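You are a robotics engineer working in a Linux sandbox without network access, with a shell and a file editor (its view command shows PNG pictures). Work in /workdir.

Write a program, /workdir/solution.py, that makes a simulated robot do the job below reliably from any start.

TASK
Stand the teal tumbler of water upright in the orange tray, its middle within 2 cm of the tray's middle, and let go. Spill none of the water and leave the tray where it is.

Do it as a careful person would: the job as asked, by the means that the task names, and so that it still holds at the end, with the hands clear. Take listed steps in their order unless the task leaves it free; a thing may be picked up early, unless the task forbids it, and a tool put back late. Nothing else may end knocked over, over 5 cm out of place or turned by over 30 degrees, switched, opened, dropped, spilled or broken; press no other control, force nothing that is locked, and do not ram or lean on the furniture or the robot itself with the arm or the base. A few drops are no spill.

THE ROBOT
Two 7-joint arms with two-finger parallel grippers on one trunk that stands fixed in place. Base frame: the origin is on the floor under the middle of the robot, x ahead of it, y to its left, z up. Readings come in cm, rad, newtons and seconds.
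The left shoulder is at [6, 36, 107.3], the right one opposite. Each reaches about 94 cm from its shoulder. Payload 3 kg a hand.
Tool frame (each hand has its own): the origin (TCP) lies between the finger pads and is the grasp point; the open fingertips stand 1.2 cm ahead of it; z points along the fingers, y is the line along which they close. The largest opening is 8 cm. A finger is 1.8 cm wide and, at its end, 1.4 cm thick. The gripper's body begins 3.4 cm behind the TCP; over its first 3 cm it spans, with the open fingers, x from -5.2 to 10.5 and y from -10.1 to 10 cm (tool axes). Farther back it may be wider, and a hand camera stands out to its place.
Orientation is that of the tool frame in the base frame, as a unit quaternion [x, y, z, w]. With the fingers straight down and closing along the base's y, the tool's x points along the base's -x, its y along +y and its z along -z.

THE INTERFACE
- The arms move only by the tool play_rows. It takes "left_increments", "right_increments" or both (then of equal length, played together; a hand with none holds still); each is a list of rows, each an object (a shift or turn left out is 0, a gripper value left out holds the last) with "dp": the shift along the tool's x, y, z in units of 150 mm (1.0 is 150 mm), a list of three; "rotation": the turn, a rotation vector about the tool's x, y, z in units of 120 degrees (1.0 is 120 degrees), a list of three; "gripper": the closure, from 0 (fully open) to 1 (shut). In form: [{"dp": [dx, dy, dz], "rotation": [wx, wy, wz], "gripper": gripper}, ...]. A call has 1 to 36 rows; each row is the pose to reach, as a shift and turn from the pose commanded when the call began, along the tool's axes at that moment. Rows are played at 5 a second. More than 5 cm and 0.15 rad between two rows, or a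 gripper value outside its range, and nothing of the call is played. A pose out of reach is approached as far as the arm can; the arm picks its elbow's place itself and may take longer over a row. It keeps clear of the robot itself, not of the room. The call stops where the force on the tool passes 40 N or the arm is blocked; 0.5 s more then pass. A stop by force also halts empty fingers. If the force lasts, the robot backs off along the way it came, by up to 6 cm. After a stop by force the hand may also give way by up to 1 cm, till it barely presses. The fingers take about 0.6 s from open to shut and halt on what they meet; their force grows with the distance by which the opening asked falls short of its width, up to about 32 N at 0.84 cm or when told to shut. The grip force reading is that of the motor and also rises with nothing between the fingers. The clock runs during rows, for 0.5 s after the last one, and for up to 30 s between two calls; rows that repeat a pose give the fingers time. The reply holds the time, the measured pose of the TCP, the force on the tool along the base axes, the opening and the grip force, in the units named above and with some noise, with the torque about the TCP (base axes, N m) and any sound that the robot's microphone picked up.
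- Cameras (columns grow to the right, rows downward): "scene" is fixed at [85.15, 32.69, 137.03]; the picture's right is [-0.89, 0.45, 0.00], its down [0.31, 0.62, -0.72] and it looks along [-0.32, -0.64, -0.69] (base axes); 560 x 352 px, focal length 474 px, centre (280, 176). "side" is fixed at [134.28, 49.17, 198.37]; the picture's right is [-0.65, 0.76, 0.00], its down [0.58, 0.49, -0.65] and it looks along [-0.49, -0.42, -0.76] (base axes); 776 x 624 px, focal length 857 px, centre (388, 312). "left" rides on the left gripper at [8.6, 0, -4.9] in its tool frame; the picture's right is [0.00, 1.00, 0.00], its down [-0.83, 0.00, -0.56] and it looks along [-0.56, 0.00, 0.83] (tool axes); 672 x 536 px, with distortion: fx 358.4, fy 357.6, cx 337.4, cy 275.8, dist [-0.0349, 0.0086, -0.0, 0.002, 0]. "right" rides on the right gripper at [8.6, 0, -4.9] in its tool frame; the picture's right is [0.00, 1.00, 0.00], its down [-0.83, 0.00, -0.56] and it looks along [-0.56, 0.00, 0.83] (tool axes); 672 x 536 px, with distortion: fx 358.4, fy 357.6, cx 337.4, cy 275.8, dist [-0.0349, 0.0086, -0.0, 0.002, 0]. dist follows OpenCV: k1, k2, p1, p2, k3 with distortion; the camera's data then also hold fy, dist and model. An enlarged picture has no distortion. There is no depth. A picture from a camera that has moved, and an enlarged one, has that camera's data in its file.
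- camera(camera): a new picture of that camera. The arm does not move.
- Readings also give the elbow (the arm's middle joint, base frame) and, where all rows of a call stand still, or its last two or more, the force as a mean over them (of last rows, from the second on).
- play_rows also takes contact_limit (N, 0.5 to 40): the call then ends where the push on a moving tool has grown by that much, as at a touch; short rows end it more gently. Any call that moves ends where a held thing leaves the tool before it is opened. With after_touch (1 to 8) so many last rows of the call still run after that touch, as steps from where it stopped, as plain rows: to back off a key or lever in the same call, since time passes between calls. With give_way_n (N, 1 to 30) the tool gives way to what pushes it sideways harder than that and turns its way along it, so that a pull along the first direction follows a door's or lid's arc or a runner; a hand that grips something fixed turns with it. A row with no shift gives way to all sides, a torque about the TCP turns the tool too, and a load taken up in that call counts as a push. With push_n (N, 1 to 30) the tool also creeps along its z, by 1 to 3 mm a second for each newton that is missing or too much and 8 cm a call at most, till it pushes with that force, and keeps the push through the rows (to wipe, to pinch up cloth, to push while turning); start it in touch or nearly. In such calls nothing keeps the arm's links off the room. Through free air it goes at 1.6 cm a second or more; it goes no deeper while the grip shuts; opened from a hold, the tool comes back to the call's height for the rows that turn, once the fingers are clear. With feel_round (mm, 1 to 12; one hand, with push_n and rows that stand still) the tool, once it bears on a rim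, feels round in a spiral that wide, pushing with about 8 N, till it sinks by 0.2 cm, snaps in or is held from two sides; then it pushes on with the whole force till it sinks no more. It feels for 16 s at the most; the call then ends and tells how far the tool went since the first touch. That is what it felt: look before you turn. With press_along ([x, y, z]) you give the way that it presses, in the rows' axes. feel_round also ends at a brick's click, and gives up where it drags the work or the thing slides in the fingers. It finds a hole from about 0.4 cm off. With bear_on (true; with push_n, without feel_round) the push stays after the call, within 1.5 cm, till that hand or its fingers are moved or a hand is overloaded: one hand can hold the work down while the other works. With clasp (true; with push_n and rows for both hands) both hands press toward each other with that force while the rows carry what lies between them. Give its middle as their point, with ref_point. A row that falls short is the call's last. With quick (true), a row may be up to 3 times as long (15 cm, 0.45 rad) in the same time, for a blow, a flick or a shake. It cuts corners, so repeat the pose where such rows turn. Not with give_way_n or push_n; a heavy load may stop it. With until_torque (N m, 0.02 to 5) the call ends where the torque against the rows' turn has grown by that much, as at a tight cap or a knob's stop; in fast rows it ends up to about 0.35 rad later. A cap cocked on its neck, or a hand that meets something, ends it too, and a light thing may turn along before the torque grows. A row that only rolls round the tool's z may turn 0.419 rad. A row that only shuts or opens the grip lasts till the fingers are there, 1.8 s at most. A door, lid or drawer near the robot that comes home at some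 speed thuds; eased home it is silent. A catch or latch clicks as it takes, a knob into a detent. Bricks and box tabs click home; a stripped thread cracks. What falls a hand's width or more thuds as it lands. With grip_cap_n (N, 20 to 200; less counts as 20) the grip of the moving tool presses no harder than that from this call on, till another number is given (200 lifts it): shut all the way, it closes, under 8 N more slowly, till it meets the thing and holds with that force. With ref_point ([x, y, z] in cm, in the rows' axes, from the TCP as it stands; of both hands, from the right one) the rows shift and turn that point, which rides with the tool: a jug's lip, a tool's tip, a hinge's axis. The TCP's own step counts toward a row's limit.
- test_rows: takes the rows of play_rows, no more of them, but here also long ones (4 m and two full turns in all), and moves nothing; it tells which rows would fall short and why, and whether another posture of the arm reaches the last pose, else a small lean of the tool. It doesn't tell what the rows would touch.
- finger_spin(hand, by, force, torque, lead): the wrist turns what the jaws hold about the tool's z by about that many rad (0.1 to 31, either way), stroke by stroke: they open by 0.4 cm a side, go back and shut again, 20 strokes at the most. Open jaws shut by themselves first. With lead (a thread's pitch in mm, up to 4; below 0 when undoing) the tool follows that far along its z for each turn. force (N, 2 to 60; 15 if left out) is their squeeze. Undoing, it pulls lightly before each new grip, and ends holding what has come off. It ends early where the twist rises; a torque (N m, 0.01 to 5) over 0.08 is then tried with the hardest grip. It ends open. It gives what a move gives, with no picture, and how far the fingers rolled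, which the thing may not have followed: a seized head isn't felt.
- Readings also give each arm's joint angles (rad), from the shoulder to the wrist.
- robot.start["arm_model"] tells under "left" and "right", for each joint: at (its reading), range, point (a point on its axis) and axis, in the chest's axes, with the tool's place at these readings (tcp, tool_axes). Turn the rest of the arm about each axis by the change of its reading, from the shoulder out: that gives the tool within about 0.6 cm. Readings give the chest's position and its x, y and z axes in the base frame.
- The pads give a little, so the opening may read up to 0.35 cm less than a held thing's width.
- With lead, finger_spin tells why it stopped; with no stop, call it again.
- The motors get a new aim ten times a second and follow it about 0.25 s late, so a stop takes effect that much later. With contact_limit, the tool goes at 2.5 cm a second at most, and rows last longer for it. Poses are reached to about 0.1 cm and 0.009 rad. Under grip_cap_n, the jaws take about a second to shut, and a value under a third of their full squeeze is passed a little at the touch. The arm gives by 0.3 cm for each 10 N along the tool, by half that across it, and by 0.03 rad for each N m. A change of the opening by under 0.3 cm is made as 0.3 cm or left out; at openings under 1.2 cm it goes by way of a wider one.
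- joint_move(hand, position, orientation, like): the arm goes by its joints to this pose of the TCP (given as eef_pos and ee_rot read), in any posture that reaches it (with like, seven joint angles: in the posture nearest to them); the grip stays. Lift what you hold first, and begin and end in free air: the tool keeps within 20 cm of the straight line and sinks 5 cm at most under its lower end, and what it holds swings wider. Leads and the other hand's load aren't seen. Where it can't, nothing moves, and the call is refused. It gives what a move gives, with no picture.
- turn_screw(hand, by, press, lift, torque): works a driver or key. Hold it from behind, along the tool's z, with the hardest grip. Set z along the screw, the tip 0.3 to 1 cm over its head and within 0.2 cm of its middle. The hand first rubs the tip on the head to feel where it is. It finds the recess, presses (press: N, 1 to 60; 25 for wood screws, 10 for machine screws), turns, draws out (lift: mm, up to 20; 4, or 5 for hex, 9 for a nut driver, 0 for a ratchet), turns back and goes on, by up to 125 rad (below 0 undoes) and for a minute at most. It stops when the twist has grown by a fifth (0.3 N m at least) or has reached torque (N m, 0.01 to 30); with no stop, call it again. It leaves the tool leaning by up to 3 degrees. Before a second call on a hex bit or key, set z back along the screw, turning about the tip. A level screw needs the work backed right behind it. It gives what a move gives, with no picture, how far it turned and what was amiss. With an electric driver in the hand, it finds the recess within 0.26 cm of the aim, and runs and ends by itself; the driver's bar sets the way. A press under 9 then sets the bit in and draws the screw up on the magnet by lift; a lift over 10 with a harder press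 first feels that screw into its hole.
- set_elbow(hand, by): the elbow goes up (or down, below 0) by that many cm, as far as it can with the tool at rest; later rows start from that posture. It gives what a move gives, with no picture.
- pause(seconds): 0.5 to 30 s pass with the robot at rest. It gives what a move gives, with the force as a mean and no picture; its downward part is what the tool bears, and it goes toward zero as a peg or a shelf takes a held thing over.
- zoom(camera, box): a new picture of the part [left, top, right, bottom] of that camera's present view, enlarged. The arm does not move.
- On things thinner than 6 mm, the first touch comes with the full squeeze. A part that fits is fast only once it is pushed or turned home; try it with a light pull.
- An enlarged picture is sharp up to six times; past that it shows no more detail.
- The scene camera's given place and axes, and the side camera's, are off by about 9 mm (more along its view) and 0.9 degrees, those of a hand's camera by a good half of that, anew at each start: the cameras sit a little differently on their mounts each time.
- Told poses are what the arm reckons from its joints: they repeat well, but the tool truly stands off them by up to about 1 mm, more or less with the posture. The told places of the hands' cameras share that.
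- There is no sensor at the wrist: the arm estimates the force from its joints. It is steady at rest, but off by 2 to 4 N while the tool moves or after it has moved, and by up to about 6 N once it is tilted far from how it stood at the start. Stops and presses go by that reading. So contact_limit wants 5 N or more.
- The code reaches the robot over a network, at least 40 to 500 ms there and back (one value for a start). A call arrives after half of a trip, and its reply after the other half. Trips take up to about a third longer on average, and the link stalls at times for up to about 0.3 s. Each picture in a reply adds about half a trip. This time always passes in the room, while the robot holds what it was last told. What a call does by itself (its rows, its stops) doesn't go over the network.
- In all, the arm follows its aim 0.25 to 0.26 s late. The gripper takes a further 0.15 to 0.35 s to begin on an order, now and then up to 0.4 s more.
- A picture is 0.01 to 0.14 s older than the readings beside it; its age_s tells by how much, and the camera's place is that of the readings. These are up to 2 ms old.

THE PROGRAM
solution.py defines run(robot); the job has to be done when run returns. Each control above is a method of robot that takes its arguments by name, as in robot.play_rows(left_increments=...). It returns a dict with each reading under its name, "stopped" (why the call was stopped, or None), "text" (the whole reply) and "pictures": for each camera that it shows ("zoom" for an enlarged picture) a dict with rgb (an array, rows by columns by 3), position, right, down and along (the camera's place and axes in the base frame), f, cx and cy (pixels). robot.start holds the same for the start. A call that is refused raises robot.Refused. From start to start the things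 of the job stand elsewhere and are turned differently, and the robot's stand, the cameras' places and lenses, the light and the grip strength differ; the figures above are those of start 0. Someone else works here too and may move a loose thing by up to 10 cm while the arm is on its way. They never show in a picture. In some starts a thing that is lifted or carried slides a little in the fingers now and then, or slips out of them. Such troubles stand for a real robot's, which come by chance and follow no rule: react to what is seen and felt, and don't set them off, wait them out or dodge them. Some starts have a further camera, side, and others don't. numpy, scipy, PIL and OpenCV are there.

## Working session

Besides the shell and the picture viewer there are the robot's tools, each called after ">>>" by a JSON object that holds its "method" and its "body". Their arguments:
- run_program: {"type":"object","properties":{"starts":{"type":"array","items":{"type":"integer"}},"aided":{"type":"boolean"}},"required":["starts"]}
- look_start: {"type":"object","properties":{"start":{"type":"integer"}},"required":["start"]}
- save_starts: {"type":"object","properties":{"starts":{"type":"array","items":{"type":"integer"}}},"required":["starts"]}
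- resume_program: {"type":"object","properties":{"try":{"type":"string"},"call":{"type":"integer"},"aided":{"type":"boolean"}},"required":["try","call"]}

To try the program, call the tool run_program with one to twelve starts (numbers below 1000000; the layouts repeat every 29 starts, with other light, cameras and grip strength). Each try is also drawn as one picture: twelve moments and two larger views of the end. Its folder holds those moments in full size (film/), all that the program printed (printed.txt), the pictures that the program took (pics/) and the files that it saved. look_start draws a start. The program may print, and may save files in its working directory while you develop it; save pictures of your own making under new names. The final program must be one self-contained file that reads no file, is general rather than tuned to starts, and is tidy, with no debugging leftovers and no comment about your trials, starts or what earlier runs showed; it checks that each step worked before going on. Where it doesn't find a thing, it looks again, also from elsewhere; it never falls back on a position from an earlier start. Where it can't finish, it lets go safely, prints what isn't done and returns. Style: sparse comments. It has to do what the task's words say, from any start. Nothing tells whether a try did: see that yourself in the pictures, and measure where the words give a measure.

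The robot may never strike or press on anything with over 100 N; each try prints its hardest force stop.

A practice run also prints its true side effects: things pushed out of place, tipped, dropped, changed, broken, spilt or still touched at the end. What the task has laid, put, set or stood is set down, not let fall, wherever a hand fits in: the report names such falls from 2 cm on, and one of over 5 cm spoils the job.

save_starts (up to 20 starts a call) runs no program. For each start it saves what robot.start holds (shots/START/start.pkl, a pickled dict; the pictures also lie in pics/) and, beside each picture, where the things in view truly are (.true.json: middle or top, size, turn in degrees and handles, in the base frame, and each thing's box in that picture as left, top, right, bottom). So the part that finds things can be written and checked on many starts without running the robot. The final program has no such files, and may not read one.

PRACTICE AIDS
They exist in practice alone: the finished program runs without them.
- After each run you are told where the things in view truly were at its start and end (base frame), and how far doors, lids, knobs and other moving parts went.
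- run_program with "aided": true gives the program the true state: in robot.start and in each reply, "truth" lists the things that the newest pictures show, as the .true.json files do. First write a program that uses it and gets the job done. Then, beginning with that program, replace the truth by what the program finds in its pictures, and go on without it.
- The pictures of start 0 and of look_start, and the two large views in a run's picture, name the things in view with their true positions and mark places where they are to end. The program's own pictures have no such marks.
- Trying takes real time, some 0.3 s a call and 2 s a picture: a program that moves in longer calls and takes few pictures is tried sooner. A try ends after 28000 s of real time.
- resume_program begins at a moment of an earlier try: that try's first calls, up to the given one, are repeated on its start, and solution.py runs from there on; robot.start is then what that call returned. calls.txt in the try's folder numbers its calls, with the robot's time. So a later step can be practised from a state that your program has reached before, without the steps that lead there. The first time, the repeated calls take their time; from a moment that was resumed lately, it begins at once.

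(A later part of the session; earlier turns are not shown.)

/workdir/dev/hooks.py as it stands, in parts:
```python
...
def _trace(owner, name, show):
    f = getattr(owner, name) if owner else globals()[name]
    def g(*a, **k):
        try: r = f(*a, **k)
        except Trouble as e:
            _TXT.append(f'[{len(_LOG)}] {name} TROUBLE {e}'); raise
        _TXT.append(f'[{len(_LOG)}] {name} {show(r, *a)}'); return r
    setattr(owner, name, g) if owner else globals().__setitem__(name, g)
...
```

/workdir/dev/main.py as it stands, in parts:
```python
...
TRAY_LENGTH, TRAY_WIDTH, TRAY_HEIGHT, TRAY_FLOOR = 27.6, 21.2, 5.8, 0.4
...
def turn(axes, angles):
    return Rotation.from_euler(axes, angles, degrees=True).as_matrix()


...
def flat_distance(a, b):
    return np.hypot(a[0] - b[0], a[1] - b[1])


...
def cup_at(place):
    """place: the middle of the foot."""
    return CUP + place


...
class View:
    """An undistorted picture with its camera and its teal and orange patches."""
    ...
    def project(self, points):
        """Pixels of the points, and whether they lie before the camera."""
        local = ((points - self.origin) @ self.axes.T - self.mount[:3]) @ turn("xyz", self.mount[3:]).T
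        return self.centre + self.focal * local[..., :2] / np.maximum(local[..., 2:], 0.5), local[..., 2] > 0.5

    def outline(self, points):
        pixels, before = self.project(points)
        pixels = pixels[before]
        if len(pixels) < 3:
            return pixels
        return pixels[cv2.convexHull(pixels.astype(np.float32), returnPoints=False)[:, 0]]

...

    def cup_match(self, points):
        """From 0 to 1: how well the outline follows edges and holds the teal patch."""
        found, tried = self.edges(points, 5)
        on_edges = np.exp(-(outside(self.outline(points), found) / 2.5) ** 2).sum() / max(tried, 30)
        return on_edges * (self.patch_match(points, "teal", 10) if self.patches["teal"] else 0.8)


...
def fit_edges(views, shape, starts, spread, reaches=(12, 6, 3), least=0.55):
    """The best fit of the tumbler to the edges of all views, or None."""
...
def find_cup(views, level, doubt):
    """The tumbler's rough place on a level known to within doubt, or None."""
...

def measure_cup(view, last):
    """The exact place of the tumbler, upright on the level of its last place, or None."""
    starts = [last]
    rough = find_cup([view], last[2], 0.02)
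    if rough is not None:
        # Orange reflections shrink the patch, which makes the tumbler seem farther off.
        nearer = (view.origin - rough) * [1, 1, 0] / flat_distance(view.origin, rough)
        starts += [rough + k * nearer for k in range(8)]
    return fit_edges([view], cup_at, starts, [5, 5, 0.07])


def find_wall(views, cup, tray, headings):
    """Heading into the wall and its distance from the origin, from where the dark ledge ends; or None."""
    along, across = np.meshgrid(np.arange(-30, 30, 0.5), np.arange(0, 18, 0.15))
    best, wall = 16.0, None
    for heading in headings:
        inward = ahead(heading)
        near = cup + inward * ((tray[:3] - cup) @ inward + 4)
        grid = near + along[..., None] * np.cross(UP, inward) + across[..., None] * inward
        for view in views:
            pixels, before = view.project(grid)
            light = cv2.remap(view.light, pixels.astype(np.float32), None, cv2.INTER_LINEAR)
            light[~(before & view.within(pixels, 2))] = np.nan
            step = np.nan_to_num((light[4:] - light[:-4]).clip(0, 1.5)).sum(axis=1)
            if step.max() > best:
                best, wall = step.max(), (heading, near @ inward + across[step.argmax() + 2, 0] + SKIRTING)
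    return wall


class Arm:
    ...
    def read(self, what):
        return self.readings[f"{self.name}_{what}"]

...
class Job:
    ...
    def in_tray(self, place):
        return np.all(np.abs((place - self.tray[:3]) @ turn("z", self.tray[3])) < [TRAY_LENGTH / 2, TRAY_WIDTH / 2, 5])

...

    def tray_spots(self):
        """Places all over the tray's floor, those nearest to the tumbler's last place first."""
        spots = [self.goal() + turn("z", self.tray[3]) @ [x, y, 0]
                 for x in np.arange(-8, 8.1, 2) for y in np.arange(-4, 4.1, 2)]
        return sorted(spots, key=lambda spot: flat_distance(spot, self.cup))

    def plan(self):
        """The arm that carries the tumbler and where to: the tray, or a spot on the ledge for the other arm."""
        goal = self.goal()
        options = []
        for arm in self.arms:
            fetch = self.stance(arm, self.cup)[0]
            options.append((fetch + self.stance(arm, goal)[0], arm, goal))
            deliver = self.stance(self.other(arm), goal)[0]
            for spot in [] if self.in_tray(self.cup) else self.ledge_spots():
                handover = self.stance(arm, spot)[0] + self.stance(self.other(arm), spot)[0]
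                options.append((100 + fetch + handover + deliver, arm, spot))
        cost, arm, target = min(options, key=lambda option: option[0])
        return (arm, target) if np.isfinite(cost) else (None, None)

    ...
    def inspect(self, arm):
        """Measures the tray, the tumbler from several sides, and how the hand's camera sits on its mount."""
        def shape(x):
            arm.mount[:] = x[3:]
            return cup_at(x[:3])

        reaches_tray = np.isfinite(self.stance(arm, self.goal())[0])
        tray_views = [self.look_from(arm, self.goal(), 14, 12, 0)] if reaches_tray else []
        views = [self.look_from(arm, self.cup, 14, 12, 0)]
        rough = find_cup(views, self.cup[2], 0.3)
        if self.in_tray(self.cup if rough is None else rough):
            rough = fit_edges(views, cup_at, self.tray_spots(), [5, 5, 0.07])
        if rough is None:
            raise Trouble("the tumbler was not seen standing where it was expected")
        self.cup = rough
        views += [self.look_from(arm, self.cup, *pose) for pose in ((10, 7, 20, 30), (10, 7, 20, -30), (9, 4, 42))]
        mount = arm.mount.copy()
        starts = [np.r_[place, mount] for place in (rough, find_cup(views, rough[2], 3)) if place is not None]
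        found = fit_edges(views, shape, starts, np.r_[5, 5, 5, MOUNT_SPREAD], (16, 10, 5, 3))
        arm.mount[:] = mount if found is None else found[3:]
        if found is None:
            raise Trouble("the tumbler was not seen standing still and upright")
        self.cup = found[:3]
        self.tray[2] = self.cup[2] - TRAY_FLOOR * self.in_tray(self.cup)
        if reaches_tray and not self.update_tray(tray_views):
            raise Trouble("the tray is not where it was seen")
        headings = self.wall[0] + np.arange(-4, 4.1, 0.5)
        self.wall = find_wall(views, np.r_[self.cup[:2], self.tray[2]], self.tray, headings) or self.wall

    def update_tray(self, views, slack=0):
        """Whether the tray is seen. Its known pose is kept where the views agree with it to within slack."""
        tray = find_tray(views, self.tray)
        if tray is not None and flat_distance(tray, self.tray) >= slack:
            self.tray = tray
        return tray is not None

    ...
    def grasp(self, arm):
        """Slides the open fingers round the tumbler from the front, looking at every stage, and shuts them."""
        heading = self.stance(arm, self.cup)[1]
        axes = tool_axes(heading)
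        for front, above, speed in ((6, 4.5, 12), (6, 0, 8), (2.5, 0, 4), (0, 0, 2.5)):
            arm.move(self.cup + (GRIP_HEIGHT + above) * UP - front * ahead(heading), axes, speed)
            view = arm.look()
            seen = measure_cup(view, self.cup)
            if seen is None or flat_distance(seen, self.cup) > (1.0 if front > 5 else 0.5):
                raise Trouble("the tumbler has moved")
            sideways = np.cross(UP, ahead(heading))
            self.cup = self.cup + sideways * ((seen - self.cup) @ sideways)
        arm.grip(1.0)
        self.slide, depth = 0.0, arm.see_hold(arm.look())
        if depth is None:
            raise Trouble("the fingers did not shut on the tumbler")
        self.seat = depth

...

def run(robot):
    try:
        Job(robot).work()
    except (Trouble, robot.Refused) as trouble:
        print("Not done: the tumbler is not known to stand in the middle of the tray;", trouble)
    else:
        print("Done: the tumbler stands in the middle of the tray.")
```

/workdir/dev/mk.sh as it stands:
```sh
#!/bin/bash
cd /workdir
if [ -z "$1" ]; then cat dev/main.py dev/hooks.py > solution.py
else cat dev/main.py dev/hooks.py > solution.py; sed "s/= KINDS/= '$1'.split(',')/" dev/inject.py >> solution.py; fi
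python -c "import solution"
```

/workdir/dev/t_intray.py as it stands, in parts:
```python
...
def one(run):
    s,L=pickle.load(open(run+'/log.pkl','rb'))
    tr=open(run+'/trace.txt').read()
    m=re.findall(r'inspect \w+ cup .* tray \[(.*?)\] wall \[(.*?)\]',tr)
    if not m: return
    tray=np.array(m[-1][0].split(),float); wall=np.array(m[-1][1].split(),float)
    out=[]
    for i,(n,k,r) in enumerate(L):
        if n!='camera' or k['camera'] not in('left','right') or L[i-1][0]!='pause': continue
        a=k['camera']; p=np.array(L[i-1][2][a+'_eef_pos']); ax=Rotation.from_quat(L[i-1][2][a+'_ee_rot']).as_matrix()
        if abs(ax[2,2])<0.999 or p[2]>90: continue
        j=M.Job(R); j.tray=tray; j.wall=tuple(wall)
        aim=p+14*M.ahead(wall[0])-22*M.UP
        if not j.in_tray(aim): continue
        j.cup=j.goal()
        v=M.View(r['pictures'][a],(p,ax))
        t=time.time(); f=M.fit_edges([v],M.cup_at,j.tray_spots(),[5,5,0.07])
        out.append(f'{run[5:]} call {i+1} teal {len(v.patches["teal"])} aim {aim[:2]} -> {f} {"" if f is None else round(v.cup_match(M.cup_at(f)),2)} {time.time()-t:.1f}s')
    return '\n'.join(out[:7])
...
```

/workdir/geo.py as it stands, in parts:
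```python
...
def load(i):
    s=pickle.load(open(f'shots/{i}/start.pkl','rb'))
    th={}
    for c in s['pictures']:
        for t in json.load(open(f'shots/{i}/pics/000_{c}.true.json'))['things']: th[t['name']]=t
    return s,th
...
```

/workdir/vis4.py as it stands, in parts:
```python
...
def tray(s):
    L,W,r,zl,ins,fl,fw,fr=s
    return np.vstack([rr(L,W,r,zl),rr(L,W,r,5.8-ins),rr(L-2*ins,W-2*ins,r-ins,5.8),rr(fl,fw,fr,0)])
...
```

```bash
cd /workdir; python - <<'E'
s=open('dev/main.py').read()
def rep(a,b):
    global s
    assert s.count(a)==1,(a,s.count(a))
    s=s.replace(a,b)
def between(a,b,new):
    global s
    i=s.index(a); j=s.index(b,i)
    s=s[:i]+new+s[j:]
rep('''    def cup_match(self, points):''','''    def orange_share(self, points):
        """Share of the outline's inside that is orange or out of the picture."""
        polygon = self.outline(points).astype(np.int32)
        inside = cv2.fillConvexPoly(np.zeros(self.orange.shape, np.uint8), polygon, 1) > 0
        return 1 - (inside & ~self.orange).sum() / max(cv2.contourArea(polygon), 1)

    def cup_match(self, points):''')
between('    def tray_spots(self):','    def plan(','')
rep('''def find_wall(''','''def find_cup_in_tray(view, tray):
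    """The place of the tumbler, upright on the tray's floor, from where it hides the orange; or None."""
    spots = [tray[:3] + turn("z", tray[3]) @ [x, y, TRAY_FLOOR] for x in range(-8, 9) for y in range(-5, 6)]
    spots.sort(key=lambda spot: view.orange_share(cup_at(spot)))
    place = fit_edges([view], cup_at, spots[:8], [5, 5, 0.07])
    return place if place is not None and view.orange_share(cup_at(place)) < 0.2 else None


def find_wall(''')
rep('''rough = fit_edges(views, cup_at, self.tray_spots(), [5, 5, 0.07])''','''rough = find_cup_in_tray(views[0], self.tray)''')
open('dev/main.py','w').write(s)
t=open('dev/t_intray.py').read()
t=t.replace("M.fit_edges([v],M.cup_at,j.tray_spots(),[5,5,0.07])","M.find_cup_in_tray(v,tray)").replace('round(v.cup_match(M.cup_at(f)),2)}','np.array([v.cup_match(M.cup_at(f)),v.orange_share(M.cup_at(f))])}').replace('Pool(8)','Pool(2)')
open('dev/t_intray.py','w').write(t)
E
OMP_NUM_THREADS=1 python dev/t_intray.py 015 016 017 013 008 2>&1 | cut -c1-130
```

```text
008_start16 call 45 teal 1 aim [66.89 34.03] -> [68.21 33.4  65.54] [0.7  0.04] 0.2s
008_start17 call 44 teal 1 aim [80.76 -9.29] -> [80.36 -9.17 65.72] [0.94 0.04] 0.3s
008_start18 call 45 teal 1 aim [68.89 30.19] -> [68.72 30.59 65.87] [0.92 0.02] 0.2s
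008_start19 call 83 teal 3 aim [81.03 -9.42] -> [ 82.04 -12.21  65.51] [0.69 0.02] 0.4s
008_start21 call 48 teal 1 aim [73.67 31.62] -> None  0.2s
008_start22 call 44 teal 1 aim [68.95 40.42] -> [69.04 40.66 65.49] [0.94 0.02] 0.2s
008_start23 call 46 teal 3 aim [80.81 -9.56] -> [80.46 -9.93 65.66] [0.69 0.05] 0.5s
008_start24 call 45 teal 1 aim [74.18 35.44] -> [74.11 35.78 65.54] [0.92 0.02] 0.4s
008_start26 call 83 teal 3 aim [80.82 -9.59] -> [80.85 -9.88 65.75] [0.88 0.06] 0.3s
008_start27 call 48 teal 1 aim [68.88 35.2 ] -> [68.98 35.11 65.3 ] [0.85 0.05] 0.2s
008_start28 call 44 teal 1 aim [64.17 40.45] -> [63.89 39.86 65.94] [0.92 0.02] 0.3s
008_start35 call 44 teal 1 aim [64.04 40.53] -> [63.87 40.76 65.29] [0.78 0.03] 0.2s
013_start101 call 43 teal 2 aim [80.91 -9.65] -> [81.17 -9.04 65.6 ] [0.95 0.05] 0.2s
013_start102 call 80 teal 1 aim [68.83 35.21] -> [68.76 35.42 65.66] [0.95 0.02] 0.2s
013_start103 call 43 teal 1 aim [67.09 33.98] -> [66.72 34.06 65.36] [0.68 0.05] 0.2s
013_start104 call 43 teal 1 aim [81.  -9.6] -> [81.5  -9.98 65.82] [0.92 0.05] 0.2s
013_start105 call 43 teal 1 aim [69.   30.09] -> [69.01 29.8  65.57] [0.9  0.02] 0.2s
013_start106 call 44 teal 1 aim [81.12 -9.34] -> [ 81.68 -11.12  65.65] [0.69 0.02] 0.2s
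013_start107 call 42 teal 1 aim [80.97 -7.38] -> [80.99 -8.04 65.58] [0.97 0.07] 0.2s
013_start108 call 46 teal 1 aim [73.73 31.95] -> [74.14 31.39 66.  ] [0.69 0.03] 0.2s
013_start109 call 79 teal 1 aim [68.89 40.44] -> [69.35 41.29 65.8 ] [ 0.79 -0.  ] 0.2s
013_start110 call 43 teal 1 aim [81.05 -9.61] -> [82.17 -9.83 65.44] [0.62 0.04] 0.3s
013_start111 call 43 teal 1 aim [74.01 35.3 ] -> [74.25 35.07 65.5 ] [0.91 0.03] 0.2s
013_start112 call 82 teal 1 aim [68.94 35.14] -> [69.22 35.17 65.59] [0.92 0.02] 0.1s
015_start102 call 6 teal 1 aim [68.96 34.83] -> None  0.2s
015_start102 call 52 teal 1 aim [68.56 35.11] -> None  0.2s
015_start102 call 55 teal 1 aim [67.14 28.97] -> None  0.3s
015_start102 call 75 teal 1 aim [68.76 35.08] -> None  0.3s
015_start102 call 78 teal 1 aim [68.59 29.67] -> None  0.3s
015_start102 call 98 teal 1 aim [68.79 35.08] -> None  0.2s
015_start102 call 101 teal 1 aim [68.34 29.45] -> None  0.2s
015_start109 call 5 teal 0 aim [69.1  41.22] -> None  0.2s
015_start109 call 48 teal 1 aim [69.   40.24] -> [69.25 41.16 65.97] [0.88 0.01] 0.1s
015_start112 call 5 teal 1 aim [69.27 35.11] -> None  0.3s
015_start112 call 48 teal 1 aim [68.92 35.41] -> [69.17 35.45 65.65] [0.93 0.03] 0.2s
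015_start19 call 6 teal 0 aim [ 80.33 -10.31] -> None  0.2s
015_start19 call 49 teal 2 aim [80.76 -9.68] -> [ 81.4  -11.47  65.58] [0.74 0.04] 0.2s
015_start4 call 44 teal 1 aim [67.9  29.98] -> None  0.2s
015_start4 call 84 teal 1 aim [69.02 30.28] -> [69.07 30.6  65.69] [0.93 0.02] 0.2s
015_start7 call 6 teal 0 aim [83.47 -6.03] -> None  0.2s
015_start7 call 49 teal 2 aim [83.09 -5.73] -> [84.45 -7.8  65.55] [0.67 0.04] 0.2s
016_start12 call 6 teal 1 aim [72.85 11.79] -> None  0.2s
016_start12 call 47 teal 1 aim [71.71 11.77] -> None  0.2s
016_start12 call 96 teal 1 aim [72.95 12.18] -> None  0.2s
016_start12 call 139 teal 1 aim [72.83 12.42] -> None  0.2s
016_start12 call 157 teal 1 aim [72.34 11.84] -> None  0.2s
016_start12 call 198 teal 1 aim [72.13 11.91] -> None  0.3s
016_start12 call 240 teal 1 aim [68.62 17.88] -> [69.74 17.22 65.35] [0.76 0.  ] 0.3s
016_start3 call 5 teal 0 aim [73.21 30.19] -> None  0.2s
016_start3 call 45 teal 1 aim [73.9  30.37] -> None  0.2s
016_start3 call 100 teal 1 aim [74.02 30.31] -> None  0.2s
016_start3 call 148 teal 1 aim [70.63 36.19] -> [71.12 35.84 65.8 ] [0.79 0.  ] 0.2s
016_start3 call 151 teal 1 aim [74.18 30.17] -> [70.81 36.11 65.81] [ 0.74 -0.  ] 0.2s
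016_start3 call 154 teal 1 aim [70.76 36.16] -> [71.06 35.83 65.78] [0.78 0.  ] 0.2s
016_start3 call 193 teal 1 aim [74.32 30.48] -> [74.76 29.93 65.83] [0.68 0.  ] 0.2s
017_start11 call 5 teal 0 aim [66.23 33.89] -> None  0.2s
017_start11 call 52 teal 1 aim [66.35 37.13] -> None  0.2s
017_start11 call 109 teal 2 aim [62.89 43.65] -> [62.69 43.85 65.63] [0.89 0.02] 0.1s
017_start11 call 112 teal 1 aim [66.12 37.18] -> [62.78 43.91 65.65] [0.96 0.01] 0.1s
017_start11 call 115 teal 1 aim [63.  43.8] -> [62.66 43.82 65.64] [0.91 0.01] 0.1s
017_start11 call 150 teal 1 aim [65.97 36.99] -> [65.72 37.32 65.61] [0.92 0.02] 0.1s
017_start19 call 6 teal 0 aim [ 80.11 -10.61] -> None  0.2s
017_start19 call 54 teal 1 aim [ 80.73 -10.  ] -> None  0.2s
017_start19 call 102 teal 0 aim [83.34 -3.05] -> [87.9  -6.66 65.55] [0.56 0.01] 0.2s
017_start19 call 105 teal 5 aim [80.76 -9.85] -> [84.79 -3.92 65.57] [0.67 0.13] 0.2s
017_start19 call 108 teal 0 aim [83.47 -3.05] -> [88.74 -7.36 65.58] [0.57 0.06] 0.3s
017_start19 call 114 teal 0 aim [83.47 -3.05] -> [86.76 -5.91 65.58] [0.57 0.04] 0.3s
017_start2 call 5 teal 1 aim [68.5  34.47] -> None  0.2s
017_start2 call 52 teal 1 aim [68.75 35.04] -> None  0.2s
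017_start2 call 93 teal 1 aim [68.52 35.44] -> None  0.2s
017_start2 call 138 teal 1 aim [65.5  41.16] -> [65.62 40.87 65.79] [0.74 0.02] 0.2s
017_start2 call 141 teal 1 aim [69.03 35.04] -> [65.46 41.18 65.83] [0.74 0.02] 0.2s
017_start2 call 144 teal 1 aim [65.44 41.12] -> [65.68 40.9  65.79] [0.75 0.02] 0.2s
017_start2 call 179 teal 1 aim [68.92 35.27] -> [70.38 35.59 65.79] [0.68 0.01] 0.2s
```

```bash
cd /workdir; cat > dev/t_show.py <<'E'
import sys, pickle, re, numpy as np, cv2
sys.path.insert(0,'dev')
import main as M
from scipy.spatial.transform import Rotation
np.set_printoptions(precision=2, suppress=True)
tiles=[]
for spec in sys.argv[2:]:
    run,call,x,y=spec.split(':'); run='runs/'+run; i=int(call)-1
    s,L=pickle.load(open(run+'/log.pkl','rb'))
    tr=open(run+'/trace.txt').read()
    m=re.findall(r'inspect \w+ cup .* tray \[(.*?)\] wall \[(.*?)\] mount \[(.*?)\]',tr)
    tray=np.array(m[-1][0].split(),float); mount=np.array(m[-1][2].split(),float)
    n,k,r=L[i]; a=k['camera']; p=np.array(L[i-1][2][a+'_eef_pos']); ax=Rotation.from_quat(L[i-1][2][a+'_ee_rot']).as_matrix()
    v=M.View(r['pictures'][a],(p,ax),mount)
    true=np.array([float(x),float(y),65.5])
    f=M.find_cup_in_tray(v,tray)
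    g=M.fit_edges([v],M.cup_at,[true],[5,5,0.07],least=0)
    print(spec,f,None if f is None else (v.cup_match(M.cup_at(f)),v.orange_share(M.cup_at(f))),'from true',g,v.cup_match(M.cup_at(g)),v.orange_share(M.cup_at(g)))
    img=(255*(v.rgb/255)**0.6).clip(0,255).astype(np.uint8).copy(); msk=np.dstack([v.orange*200,v.orange*90,v.orange*0]).astype(np.uint8).copy()
    for q,c in ((f,(255,255,0)),(g,(0,255,255))):
        if q is not None: cv2.polylines(msk,[v.outline(M.cup_at(q)).astype(np.int32)],True,c,1)
    c=v.project(true[None]+[0,0,4])[0][0].astype(int); x0,y0=np.clip(c-[160,130],0,[672-320,536-260])
    tiles.append(np.vstack([img[y0:y0+260,x0:x0+320],msk[y0:y0+260,x0:x0+320]]))
cv2.imwrite(sys.argv[1],np.hstack(tiles)[...,::-1])
E
python dev/t_show.py dev/o1.png 017_start19:108:83.4:-3.0 015_start19:49:80.8:-9.7 008_start21:48:73.7:31.7 015_start7:49:83.1:-5.8
```

```text
017_start19:108:83.4:-3.0 [83.46 -3.02 65.76] (np.float64(0.7466086599543893), np.float64(0.04179180453041487)) from true [83.48 -3.05 65.73] 0.741120267528224 0.041369472182596345
015_start19:49:80.8:-9.7 [80.82 -9.59 65.71] (np.float64(0.960998810540054), np.float64(0.05184807545245984)) from true [80.85 -9.63 65.67] 0.9573773961558245 0.04748717948717951
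008_start21:48:73.7:31.7 [73.71 31.57 65.76] (np.float64(0.9115278685486203), np.float64(0.016553439862214137)) from true [73.74 31.57 65.74] 0.9033730610141332 0.015489378027142342
015_start7:49:83.1:-5.8 [83.13 -5.76 65.73] (np.float64(0.9648985736810426), np.float64(0.06434854174167992)) from true [83.15 -5.78 65.72] 0.9603093271390339 0.05999896464254284
```

View /workdir/dev/o1.png

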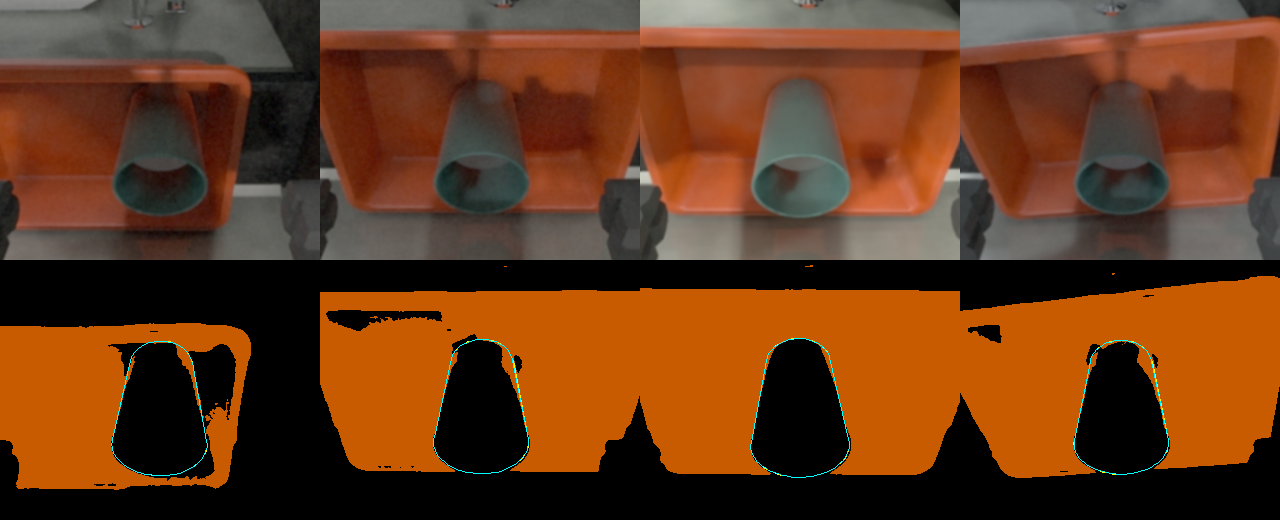

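```bash
cd /workdir; python - <<'E'
s=open('dev/main.py').read()
a='''for x in range(-8, 9) for y in range(-5, 6)]
    spots.sort(key=lambda spot: view.orange_share(cup_at(spot)))
    place = fit_edges([view], cup_at, spots[:8], [5, 5, 0.07])'''
b='''for x in range(-8, 9) for y in range(-5, 6)]
    spots.sort(key=lambda spot: view.orange_share(cup_at(spot)))
    place = fit_edges([view], cup_at, spots[:30], [5, 5, 0.3])'''
assert a in s
open('dev/main.py','w').write(s.replace(a,b))
E
OMP_NUM_THREADS=1 python dev/t_intray.py 015 016 017 013 008 2>&1 | cut -c1-130 | awk '/None/{n++; printf "%s:%s ", $1,$3; next} {print}'
```

```text
008_start16 call 45 teal 1 aim [66.89 34.03] -> [66.9  33.74 64.99] [0.92 0.04] 0.4s
008_start17 call 44 teal 1 aim [80.76 -9.29] -> [80.25 -9.03 65.87] [0.98 0.05] 0.3s
008_start18 call 45 teal 1 aim [68.89 30.19] -> [68.65 30.59 65.92] [0.92 0.03] 0.4s
008_start19 call 83 teal 3 aim [81.03 -9.42] -> [80.75 -9.99 64.8 ] [0.96 0.06] 0.7s
008_start21 call 48 teal 1 aim [73.67 31.62] -> [73.38 31.87 65.57] [0.92 0.02] 0.5s
008_start22 call 44 teal 1 aim [68.95 40.42] -> [68.99 40.66 65.53] [0.94 0.02] 0.3s
008_start23 call 46 teal 3 aim [80.81 -9.56] -> [80.45 -9.88 64.85] [0.98 0.05] 0.6s
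008_start24 call 45 teal 1 aim [74.18 35.44] -> [74.1  35.78 65.55] [0.93 0.02] 0.4s
008_start26 call 83 teal 3 aim [80.82 -9.59] -> [80.66 -9.67 65.98] [0.94 0.07] 0.4s
008_start27 call 48 teal 1 aim [68.88 35.2 ] -> [69.28 35.1  65.08] [0.89 0.03] 0.4s
008_start28 call 44 teal 1 aim [64.17 40.45] -> [63.79 39.86 66.01] [0.94 0.02] 0.5s
008_start35 call 44 teal 1 aim [64.04 40.53] -> [64.1  40.75 64.95] [0.92 0.02] 0.4s
013_start101 call 43 teal 2 aim [80.91 -9.65] -> [81.07 -8.93 65.73] [0.96 0.06] 0.4s
013_start102 call 80 teal 1 aim [68.83 35.21] -> [68.79 35.41 65.64] [0.96 0.02] 0.3s
013_start103 call 43 teal 1 aim [67.09 33.98] -> [67.06 34.06 64.78] [0.92 0.03] 0.4s
013_start104 call 43 teal 1 aim [81.  -9.6] -> [81.37 -9.84 66.  ] [0.95 0.06] 0.2s
013_start105 call 43 teal 1 aim [69.   30.09] -> [68.94 29.81 65.62] [0.92 0.02] 0.4s
013_start106 call 44 teal 1 aim [81.12 -9.34] -> [80.79 -9.64 65.26] [0.94 0.05] 0.3s
013_start107 call 42 teal 1 aim [80.97 -7.38] -> [80.98 -8.02 65.6 ] [0.97 0.07] 0.3s
013_start108 call 46 teal 1 aim [73.73 31.95] -> [73.33 31.63 65.43] [0.94 0.02] 0.2s
013_start109 call 79 teal 1 aim [68.89 40.44] -> [68.81 41.36 66.18] [0.92 0.02] 0.1s
013_start110 call 43 teal 1 aim [81.05 -9.61] -> [81.04 -9.13 65.59] [0.97 0.06] 0.7s
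013_start111 call 43 teal 1 aim [74.01 35.3 ] -> [74.36 35.07 65.41] [0.93 0.03] 0.3s
013_start112 call 82 teal 1 aim [68.94 35.14] -> [69.2  35.18 65.62] [0.93 0.02] 0.1s
015_start102:6 015_start102:52 015_start102:55 015_start102:75 015_start102:78 015_start102:98 015_start102:101 015_start109:5 015_start109 call 48 teal 1 aim [69.   40.24] -> [68.97 41.18 66.17] [0.94 0.02] 0.2s
015_start112:5 015_start112 call 48 teal 1 aim [68.92 35.41] -> [69.21 35.45 65.62] [0.93 0.02] 0.2s
015_start19:6 015_start19 call 49 teal 2 aim [80.76 -9.68] -> [ 80.62 -10.08  64.7 ] [0.96 0.06] 0.7s
015_start4:44 015_start4 call 84 teal 1 aim [69.02 30.28] -> [69.06 30.6  65.7 ] [0.93 0.02] 0.2s
015_start7:6 015_start7 call 49 teal 2 aim [83.09 -5.73] -> [83.57 -6.38 64.84] [0.97 0.07] 0.5s
016_start12:6 016_start12:47 016_start12:96 016_start12:139 016_start12:157 016_start12:198 016_start12 call 240 teal 1 aim [68.62 17.88] -> [68.8  17.41 65.95] [0.88 0.04] 0.3s
016_start3:5 016_start3:45 016_start3:100 016_start3 call 148 teal 1 aim [70.63 36.19] -> [71.09 35.86 65.83] [0.78 0.01] 0.7s
016_start3 call 151 teal 1 aim [74.18 30.17] -> [69.72 35.99 66.58] [0.91 0.02] 0.1s
016_start3 call 154 teal 1 aim [70.76 36.16] -> [71.08 35.82 65.77] [0.78 0.  ] 0.8s
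016_start3 call 193 teal 1 aim [74.32 30.48] -> [73.46 30.19 66.72] [0.91 0.03] 0.1s
017_start11:5 017_start11:52 017_start11 call 109 teal 2 aim [62.89 43.65] -> [62.59 43.86 65.7 ] [0.89 0.02] 0.1s
017_start11 call 112 teal 1 aim [66.12 37.18] -> [62.74 43.89 65.69] [0.96 0.01] 0.1s
017_start11 call 115 teal 1 aim [63.  43.8] -> [62.61 43.82 65.68] [0.9  0.01] 0.1s
017_start11 call 150 teal 1 aim [65.97 36.99] -> [65.69 37.32 65.64] [0.93 0.02] 0.1s
017_start19:6 017_start19:54 017_start19 call 102 teal 0 aim [83.34 -3.05] -> [83.16 -3.39 64.84] [0.74 0.02] 1.2s
017_start19 call 105 teal 5 aim [80.76 -9.85] -> [83.24 -3.53 64.74] [0.93 0.08] 0.1s
017_start19 call 108 teal 0 aim [83.47 -3.05] -> [83.16 -3.41 64.88] [0.76 0.05] 0.8s
017_start19 call 114 teal 0 aim [83.47 -3.05] -> [83.15 -3.38 64.9 ] [0.75 0.03] 0.8s
017_start2:5 017_start2:52 017_start2:93 017_start2 call 138 teal 1 aim [65.5  41.16] -> [64.58 41.06 66.49] [0.91 0.06] 0.1s
017_start2 call 141 teal 1 aim [69.03 35.04] -> [64.49 41.05 66.55] [0.93 0.05] 0.1s
017_start2 call 144 teal 1 aim [65.44 41.12] -> [64.57 41.09 66.51] [0.89 0.07] 0.1s
017_start2 call 179 teal 1 aim [68.92 35.27] -> [67.99 35.2  66.47] [0.93 0.02] 0.1s
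```

```bash
cd /workdir; python - <<'E'
s=open('dev/main.py').read()
def rep(a,b):
    global s
    assert s.count(a)==1,(a,s.count(a))
    s=s.replace(a,b)
def between(a,b,new):
    global s
    i=s.index(a); j=s.index(b,i)
    s=s[:i]+new+s[j:]
between('def measure_cup(','def find_cup_in_tray(','''def measure_cup(view, last):
    """The exact place of the tumbler, upright on the level of its last place, or None."""
    starts = [place for place in (last, find_cup([view], last[2], 0.02)) if place is not None]
    return fit_edges([view], cup_at, starts, [5, 5, 0.07])


''')
rep('''        if self.in_tray(self.cup if rough is None else rough):
''','''        if rough is None or flat_distance(rough, self.tray) < TRAY_LENGTH / 2:
''')
rep('''        seen = measure_cup(view, self.cup)
        if seen is None or not self.update_tray([view]):
            return False
''','''        seen = find_cup_in_tray(view, self.tray) if self.update_tray([view]) else None
        if seen is None:
            return False
''')
open('dev/main.py','w').write(s)
h=open('dev/hooks.py').read()
h=h.replace("def run(robot):","_trace(None, 'find_cup_in_tray', lambda r, v, t: f'{r} ' + ('' if r is None else f'{v.cup_match(cup_at(r)):.2f} {v.orange_share(cup_at(r)):.2f}'))\ndef run(robot):")
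open('dev/hooks.py','w').write(h)
E
dev/mk.sh tray_near,misplace,in_tray,no_side
```

```text
(no output)
```

>>> {"method": "run_program", "body": {"starts": [19,11,3]}}

```text
start 19: the program ran to its end; ended at 210 s after 149 calls; force stops 0; side effects: none; picture: runs/018_start19/film.png
truly, at the start (base frame, cm): teal tumbler middle [54.2, -36.8, 70.1], turned 76.0 degrees; tray top [80.8, -9.7, 65.5], turned -136.0 degrees; flush knob middle [69.8, -31.3, 104.4], slid to -0.0 (shut 0.0, open 0.8); orange tray middle [80.8, -9.7, 68.0], turned -136.0 degrees
truly, at the end (base frame, cm): teal tumbler middle [80.7, -9.7, 70.5], turned 77.0 degrees; tray top [80.8, -9.7, 65.5], turned -136.0 degrees; orange tray middle [80.8, -9.7, 68.0], turned -136.0 degrees; flush knob middle [69.8, -31.3, 104.4], slid to -0.0 (shut 0.0, open 0.8); hand spray lever middle [82.5, 0.7, 47.3], turned to -0.0 degrees (shut 0.0, open 8.0); angle valve knob middle [75.7, -0.4, 45.9], turned to 0.0 degrees (shut 0.0, open 90.0); chrome hand spray middle [80.5, 2.6, 45.1], turned -135.0 degrees
truly, parts that move: flush knob slides from 0 (shut) to 8 (open) mm: -0 at the start, -0 to -0 on the way, -0 at the end; angle valve knob turns from 0 (shut) to 90 (open) degrees: 0 at the start, 0 to 0 on the way, 0 at the end; hand spray lever turns from 0 (shut) to 8 (open) degrees: -0 at the start, -0 to -0 on the way, -0 at the end; toilet seat turns from 0 (shut) to 96 (open) degrees: -0 at the start, -0 to -0 on the way, -0 at the end; toilet lid turns from 0 (shut) to 98 (open) degrees: -0 at the start, -0 to -0 on the way, -0 at the end
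Setback: the tray seems to have moved
Setback: injected
Done: the tumbler stands in the middle of the tray.

start 11: the program ran to its end; ended at 309 s after 179 calls; force stops 0; side effects: none; picture: runs/018_start11/film.png
truly, at the start (base frame, cm): teal tumbler middle [70.6, -12.6, 70.1], turned -37.0 degrees; tray top [66.7, 33.2, 65.5], turned 91.0 degrees; washer lid middle [42.2, -68.0, 62.4], turned to -0.0 degrees (shut 0.0, open 104.0); orange tray middle [66.7, 33.2, 68.0], turned 91.0 degrees; flush knob middle [76.5, 12.2, 104.4], slid to -0.0 (shut 0.0, open 0.8); wash timer middle [70.1, -64.2, 64.1], turned to 0.0 degrees (shut 0.0, open 270.0); drain dial middle [70.1, -80.0, 64.1], turned to 0.0 degrees (shut 0.0, open 60.0); washer inlet knob middle [73.2, -43.5, 100.0], turned to 0.0 degrees (shut 0.0, open 90.0); inlet hose middle [73.7, -41.5, 60.9]
truly, at the end (base frame, cm): teal tumbler middle [66.7, 33.2, 70.5], turned -37.0 degrees; tray top [66.7, 33.2, 65.5], turned 91.0 degrees; orange tray middle [66.7, 33.2, 68.0], turned 91.0 degrees; washer inlet knob middle [73.2, -43.5, 100.0], turned to 0.0 degrees (shut 0.0, open 90.0); flush knob middle [76.5, 12.2, 104.4], slid to -0.0 (shut 0.0, open 0.8); angle valve knob middle [58.9, 38.2, 45.9], turned to 0.0 degrees (shut 0.0, open 90.0); hand spray lever middle [62.9, 43.8, 47.3], turned to -0.0 degrees (shut 0.0, open 8.0); chrome hand spray middle [60.1, 43.8, 45.1], turned -90.0 degrees
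truly, parts that move: washer lid turns from 0 (shut) to 104 (open) degrees: -0 at the start, -0 to -0 on the way, -0 at the end; flush knob slides from 0 (shut) to 8 (open) mm: -0 at the start, -0 to -0 on the way, -0 at the end; wash timer turns from 0 (shut) to 270 (open) degrees: 0 at the start, 0 to 0 on the way, 0 at the end; drain dial turns from 0 (shut) to 60 (open) degrees: 0 at the start, 0 to 0 on the way, 0 at the end; washer inlet knob turns from 0 (shut) to 90 (open) degrees: 0 at the start, 0 to 0 on the way, 0 at the end; angle valve knob turns from 0 (shut) to 90 (open) degrees: 0 at the start, 0 to 0 on the way, 0 at the end; hand spray lever turns from 0 (shut) to 8 (open) degrees: -0 at the start, -0 to -0 on the way, -0 at the end; toilet lid turns from 0 (shut) to 98 (open) degrees: -0 at the start, -0 to -0 on the way, -0 at the end
Setback: the tray seems to have moved
Setback: injected
Setback: the left hand did not get there (out of reach)
Done: the tumbler stands in the middle of the tray.

start 3: the program ran to its end; ended at 195 s after 139 calls; force stops 0; side effects: none; picture: runs/018_start3/film.png
truly, at the start (base frame, cm): teal tumbler middle [77.8, -7.4, 70.1], turned -17.0 degrees; tray top [73.9, 30.3, 65.5], turned -91.0 degrees; flush knob middle [81.5, 7.2, 104.4], slid to -0.0 (shut 0.0, open 0.8); orange tray middle [73.9, 30.3, 68.0], turned -91.0 degrees
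truly, at the end (base frame, cm): teal tumbler middle [73.9, 30.1, 70.5], turned -11.0 degrees; orange tray middle [74.0, 30.2, 68.0], turned -91.0 degrees; flush knob middle [81.5, 7.2, 104.4], slid to -0.0 (shut 0.0, open 0.8); hand spray lever middle [67.9, 38.8, 47.3], turned to -0.0 degrees (shut 0.0, open 8.0); angle valve knob middle [63.9, 33.2, 45.9], turned to 0.0 degrees (shut 0.0, open 90.0); chrome hand spray middle [65.1, 38.8, 45.1], turned -90.0 degrees
truly, parts that move: flush knob slides from 0 (shut) to 8 (open) mm: -0 at the start, -0 to -0 on the way, -0 at the end; angle valve knob turns from 0 (shut) to 90 (open) degrees: 0 at the start, 0 to 0 on the way, 0 at the end; hand spray lever turns from 0 (shut) to 8 (open) degrees: -0 at the start, -0 to -0 on the way, -0 at the end; toilet seat turns from 0 (shut) to 96 (open) degrees: -0 at the start, -0 to -0 on the way, -0 at the end; toilet lid turns from 0 (shut) to 98 (open) degrees: -0 at the start, -0 to -0 on the way, -0 at the end
Setback: the tray seems to have moved
Setback: injected
Done: the tumbler stands in the middle of the tray.
```

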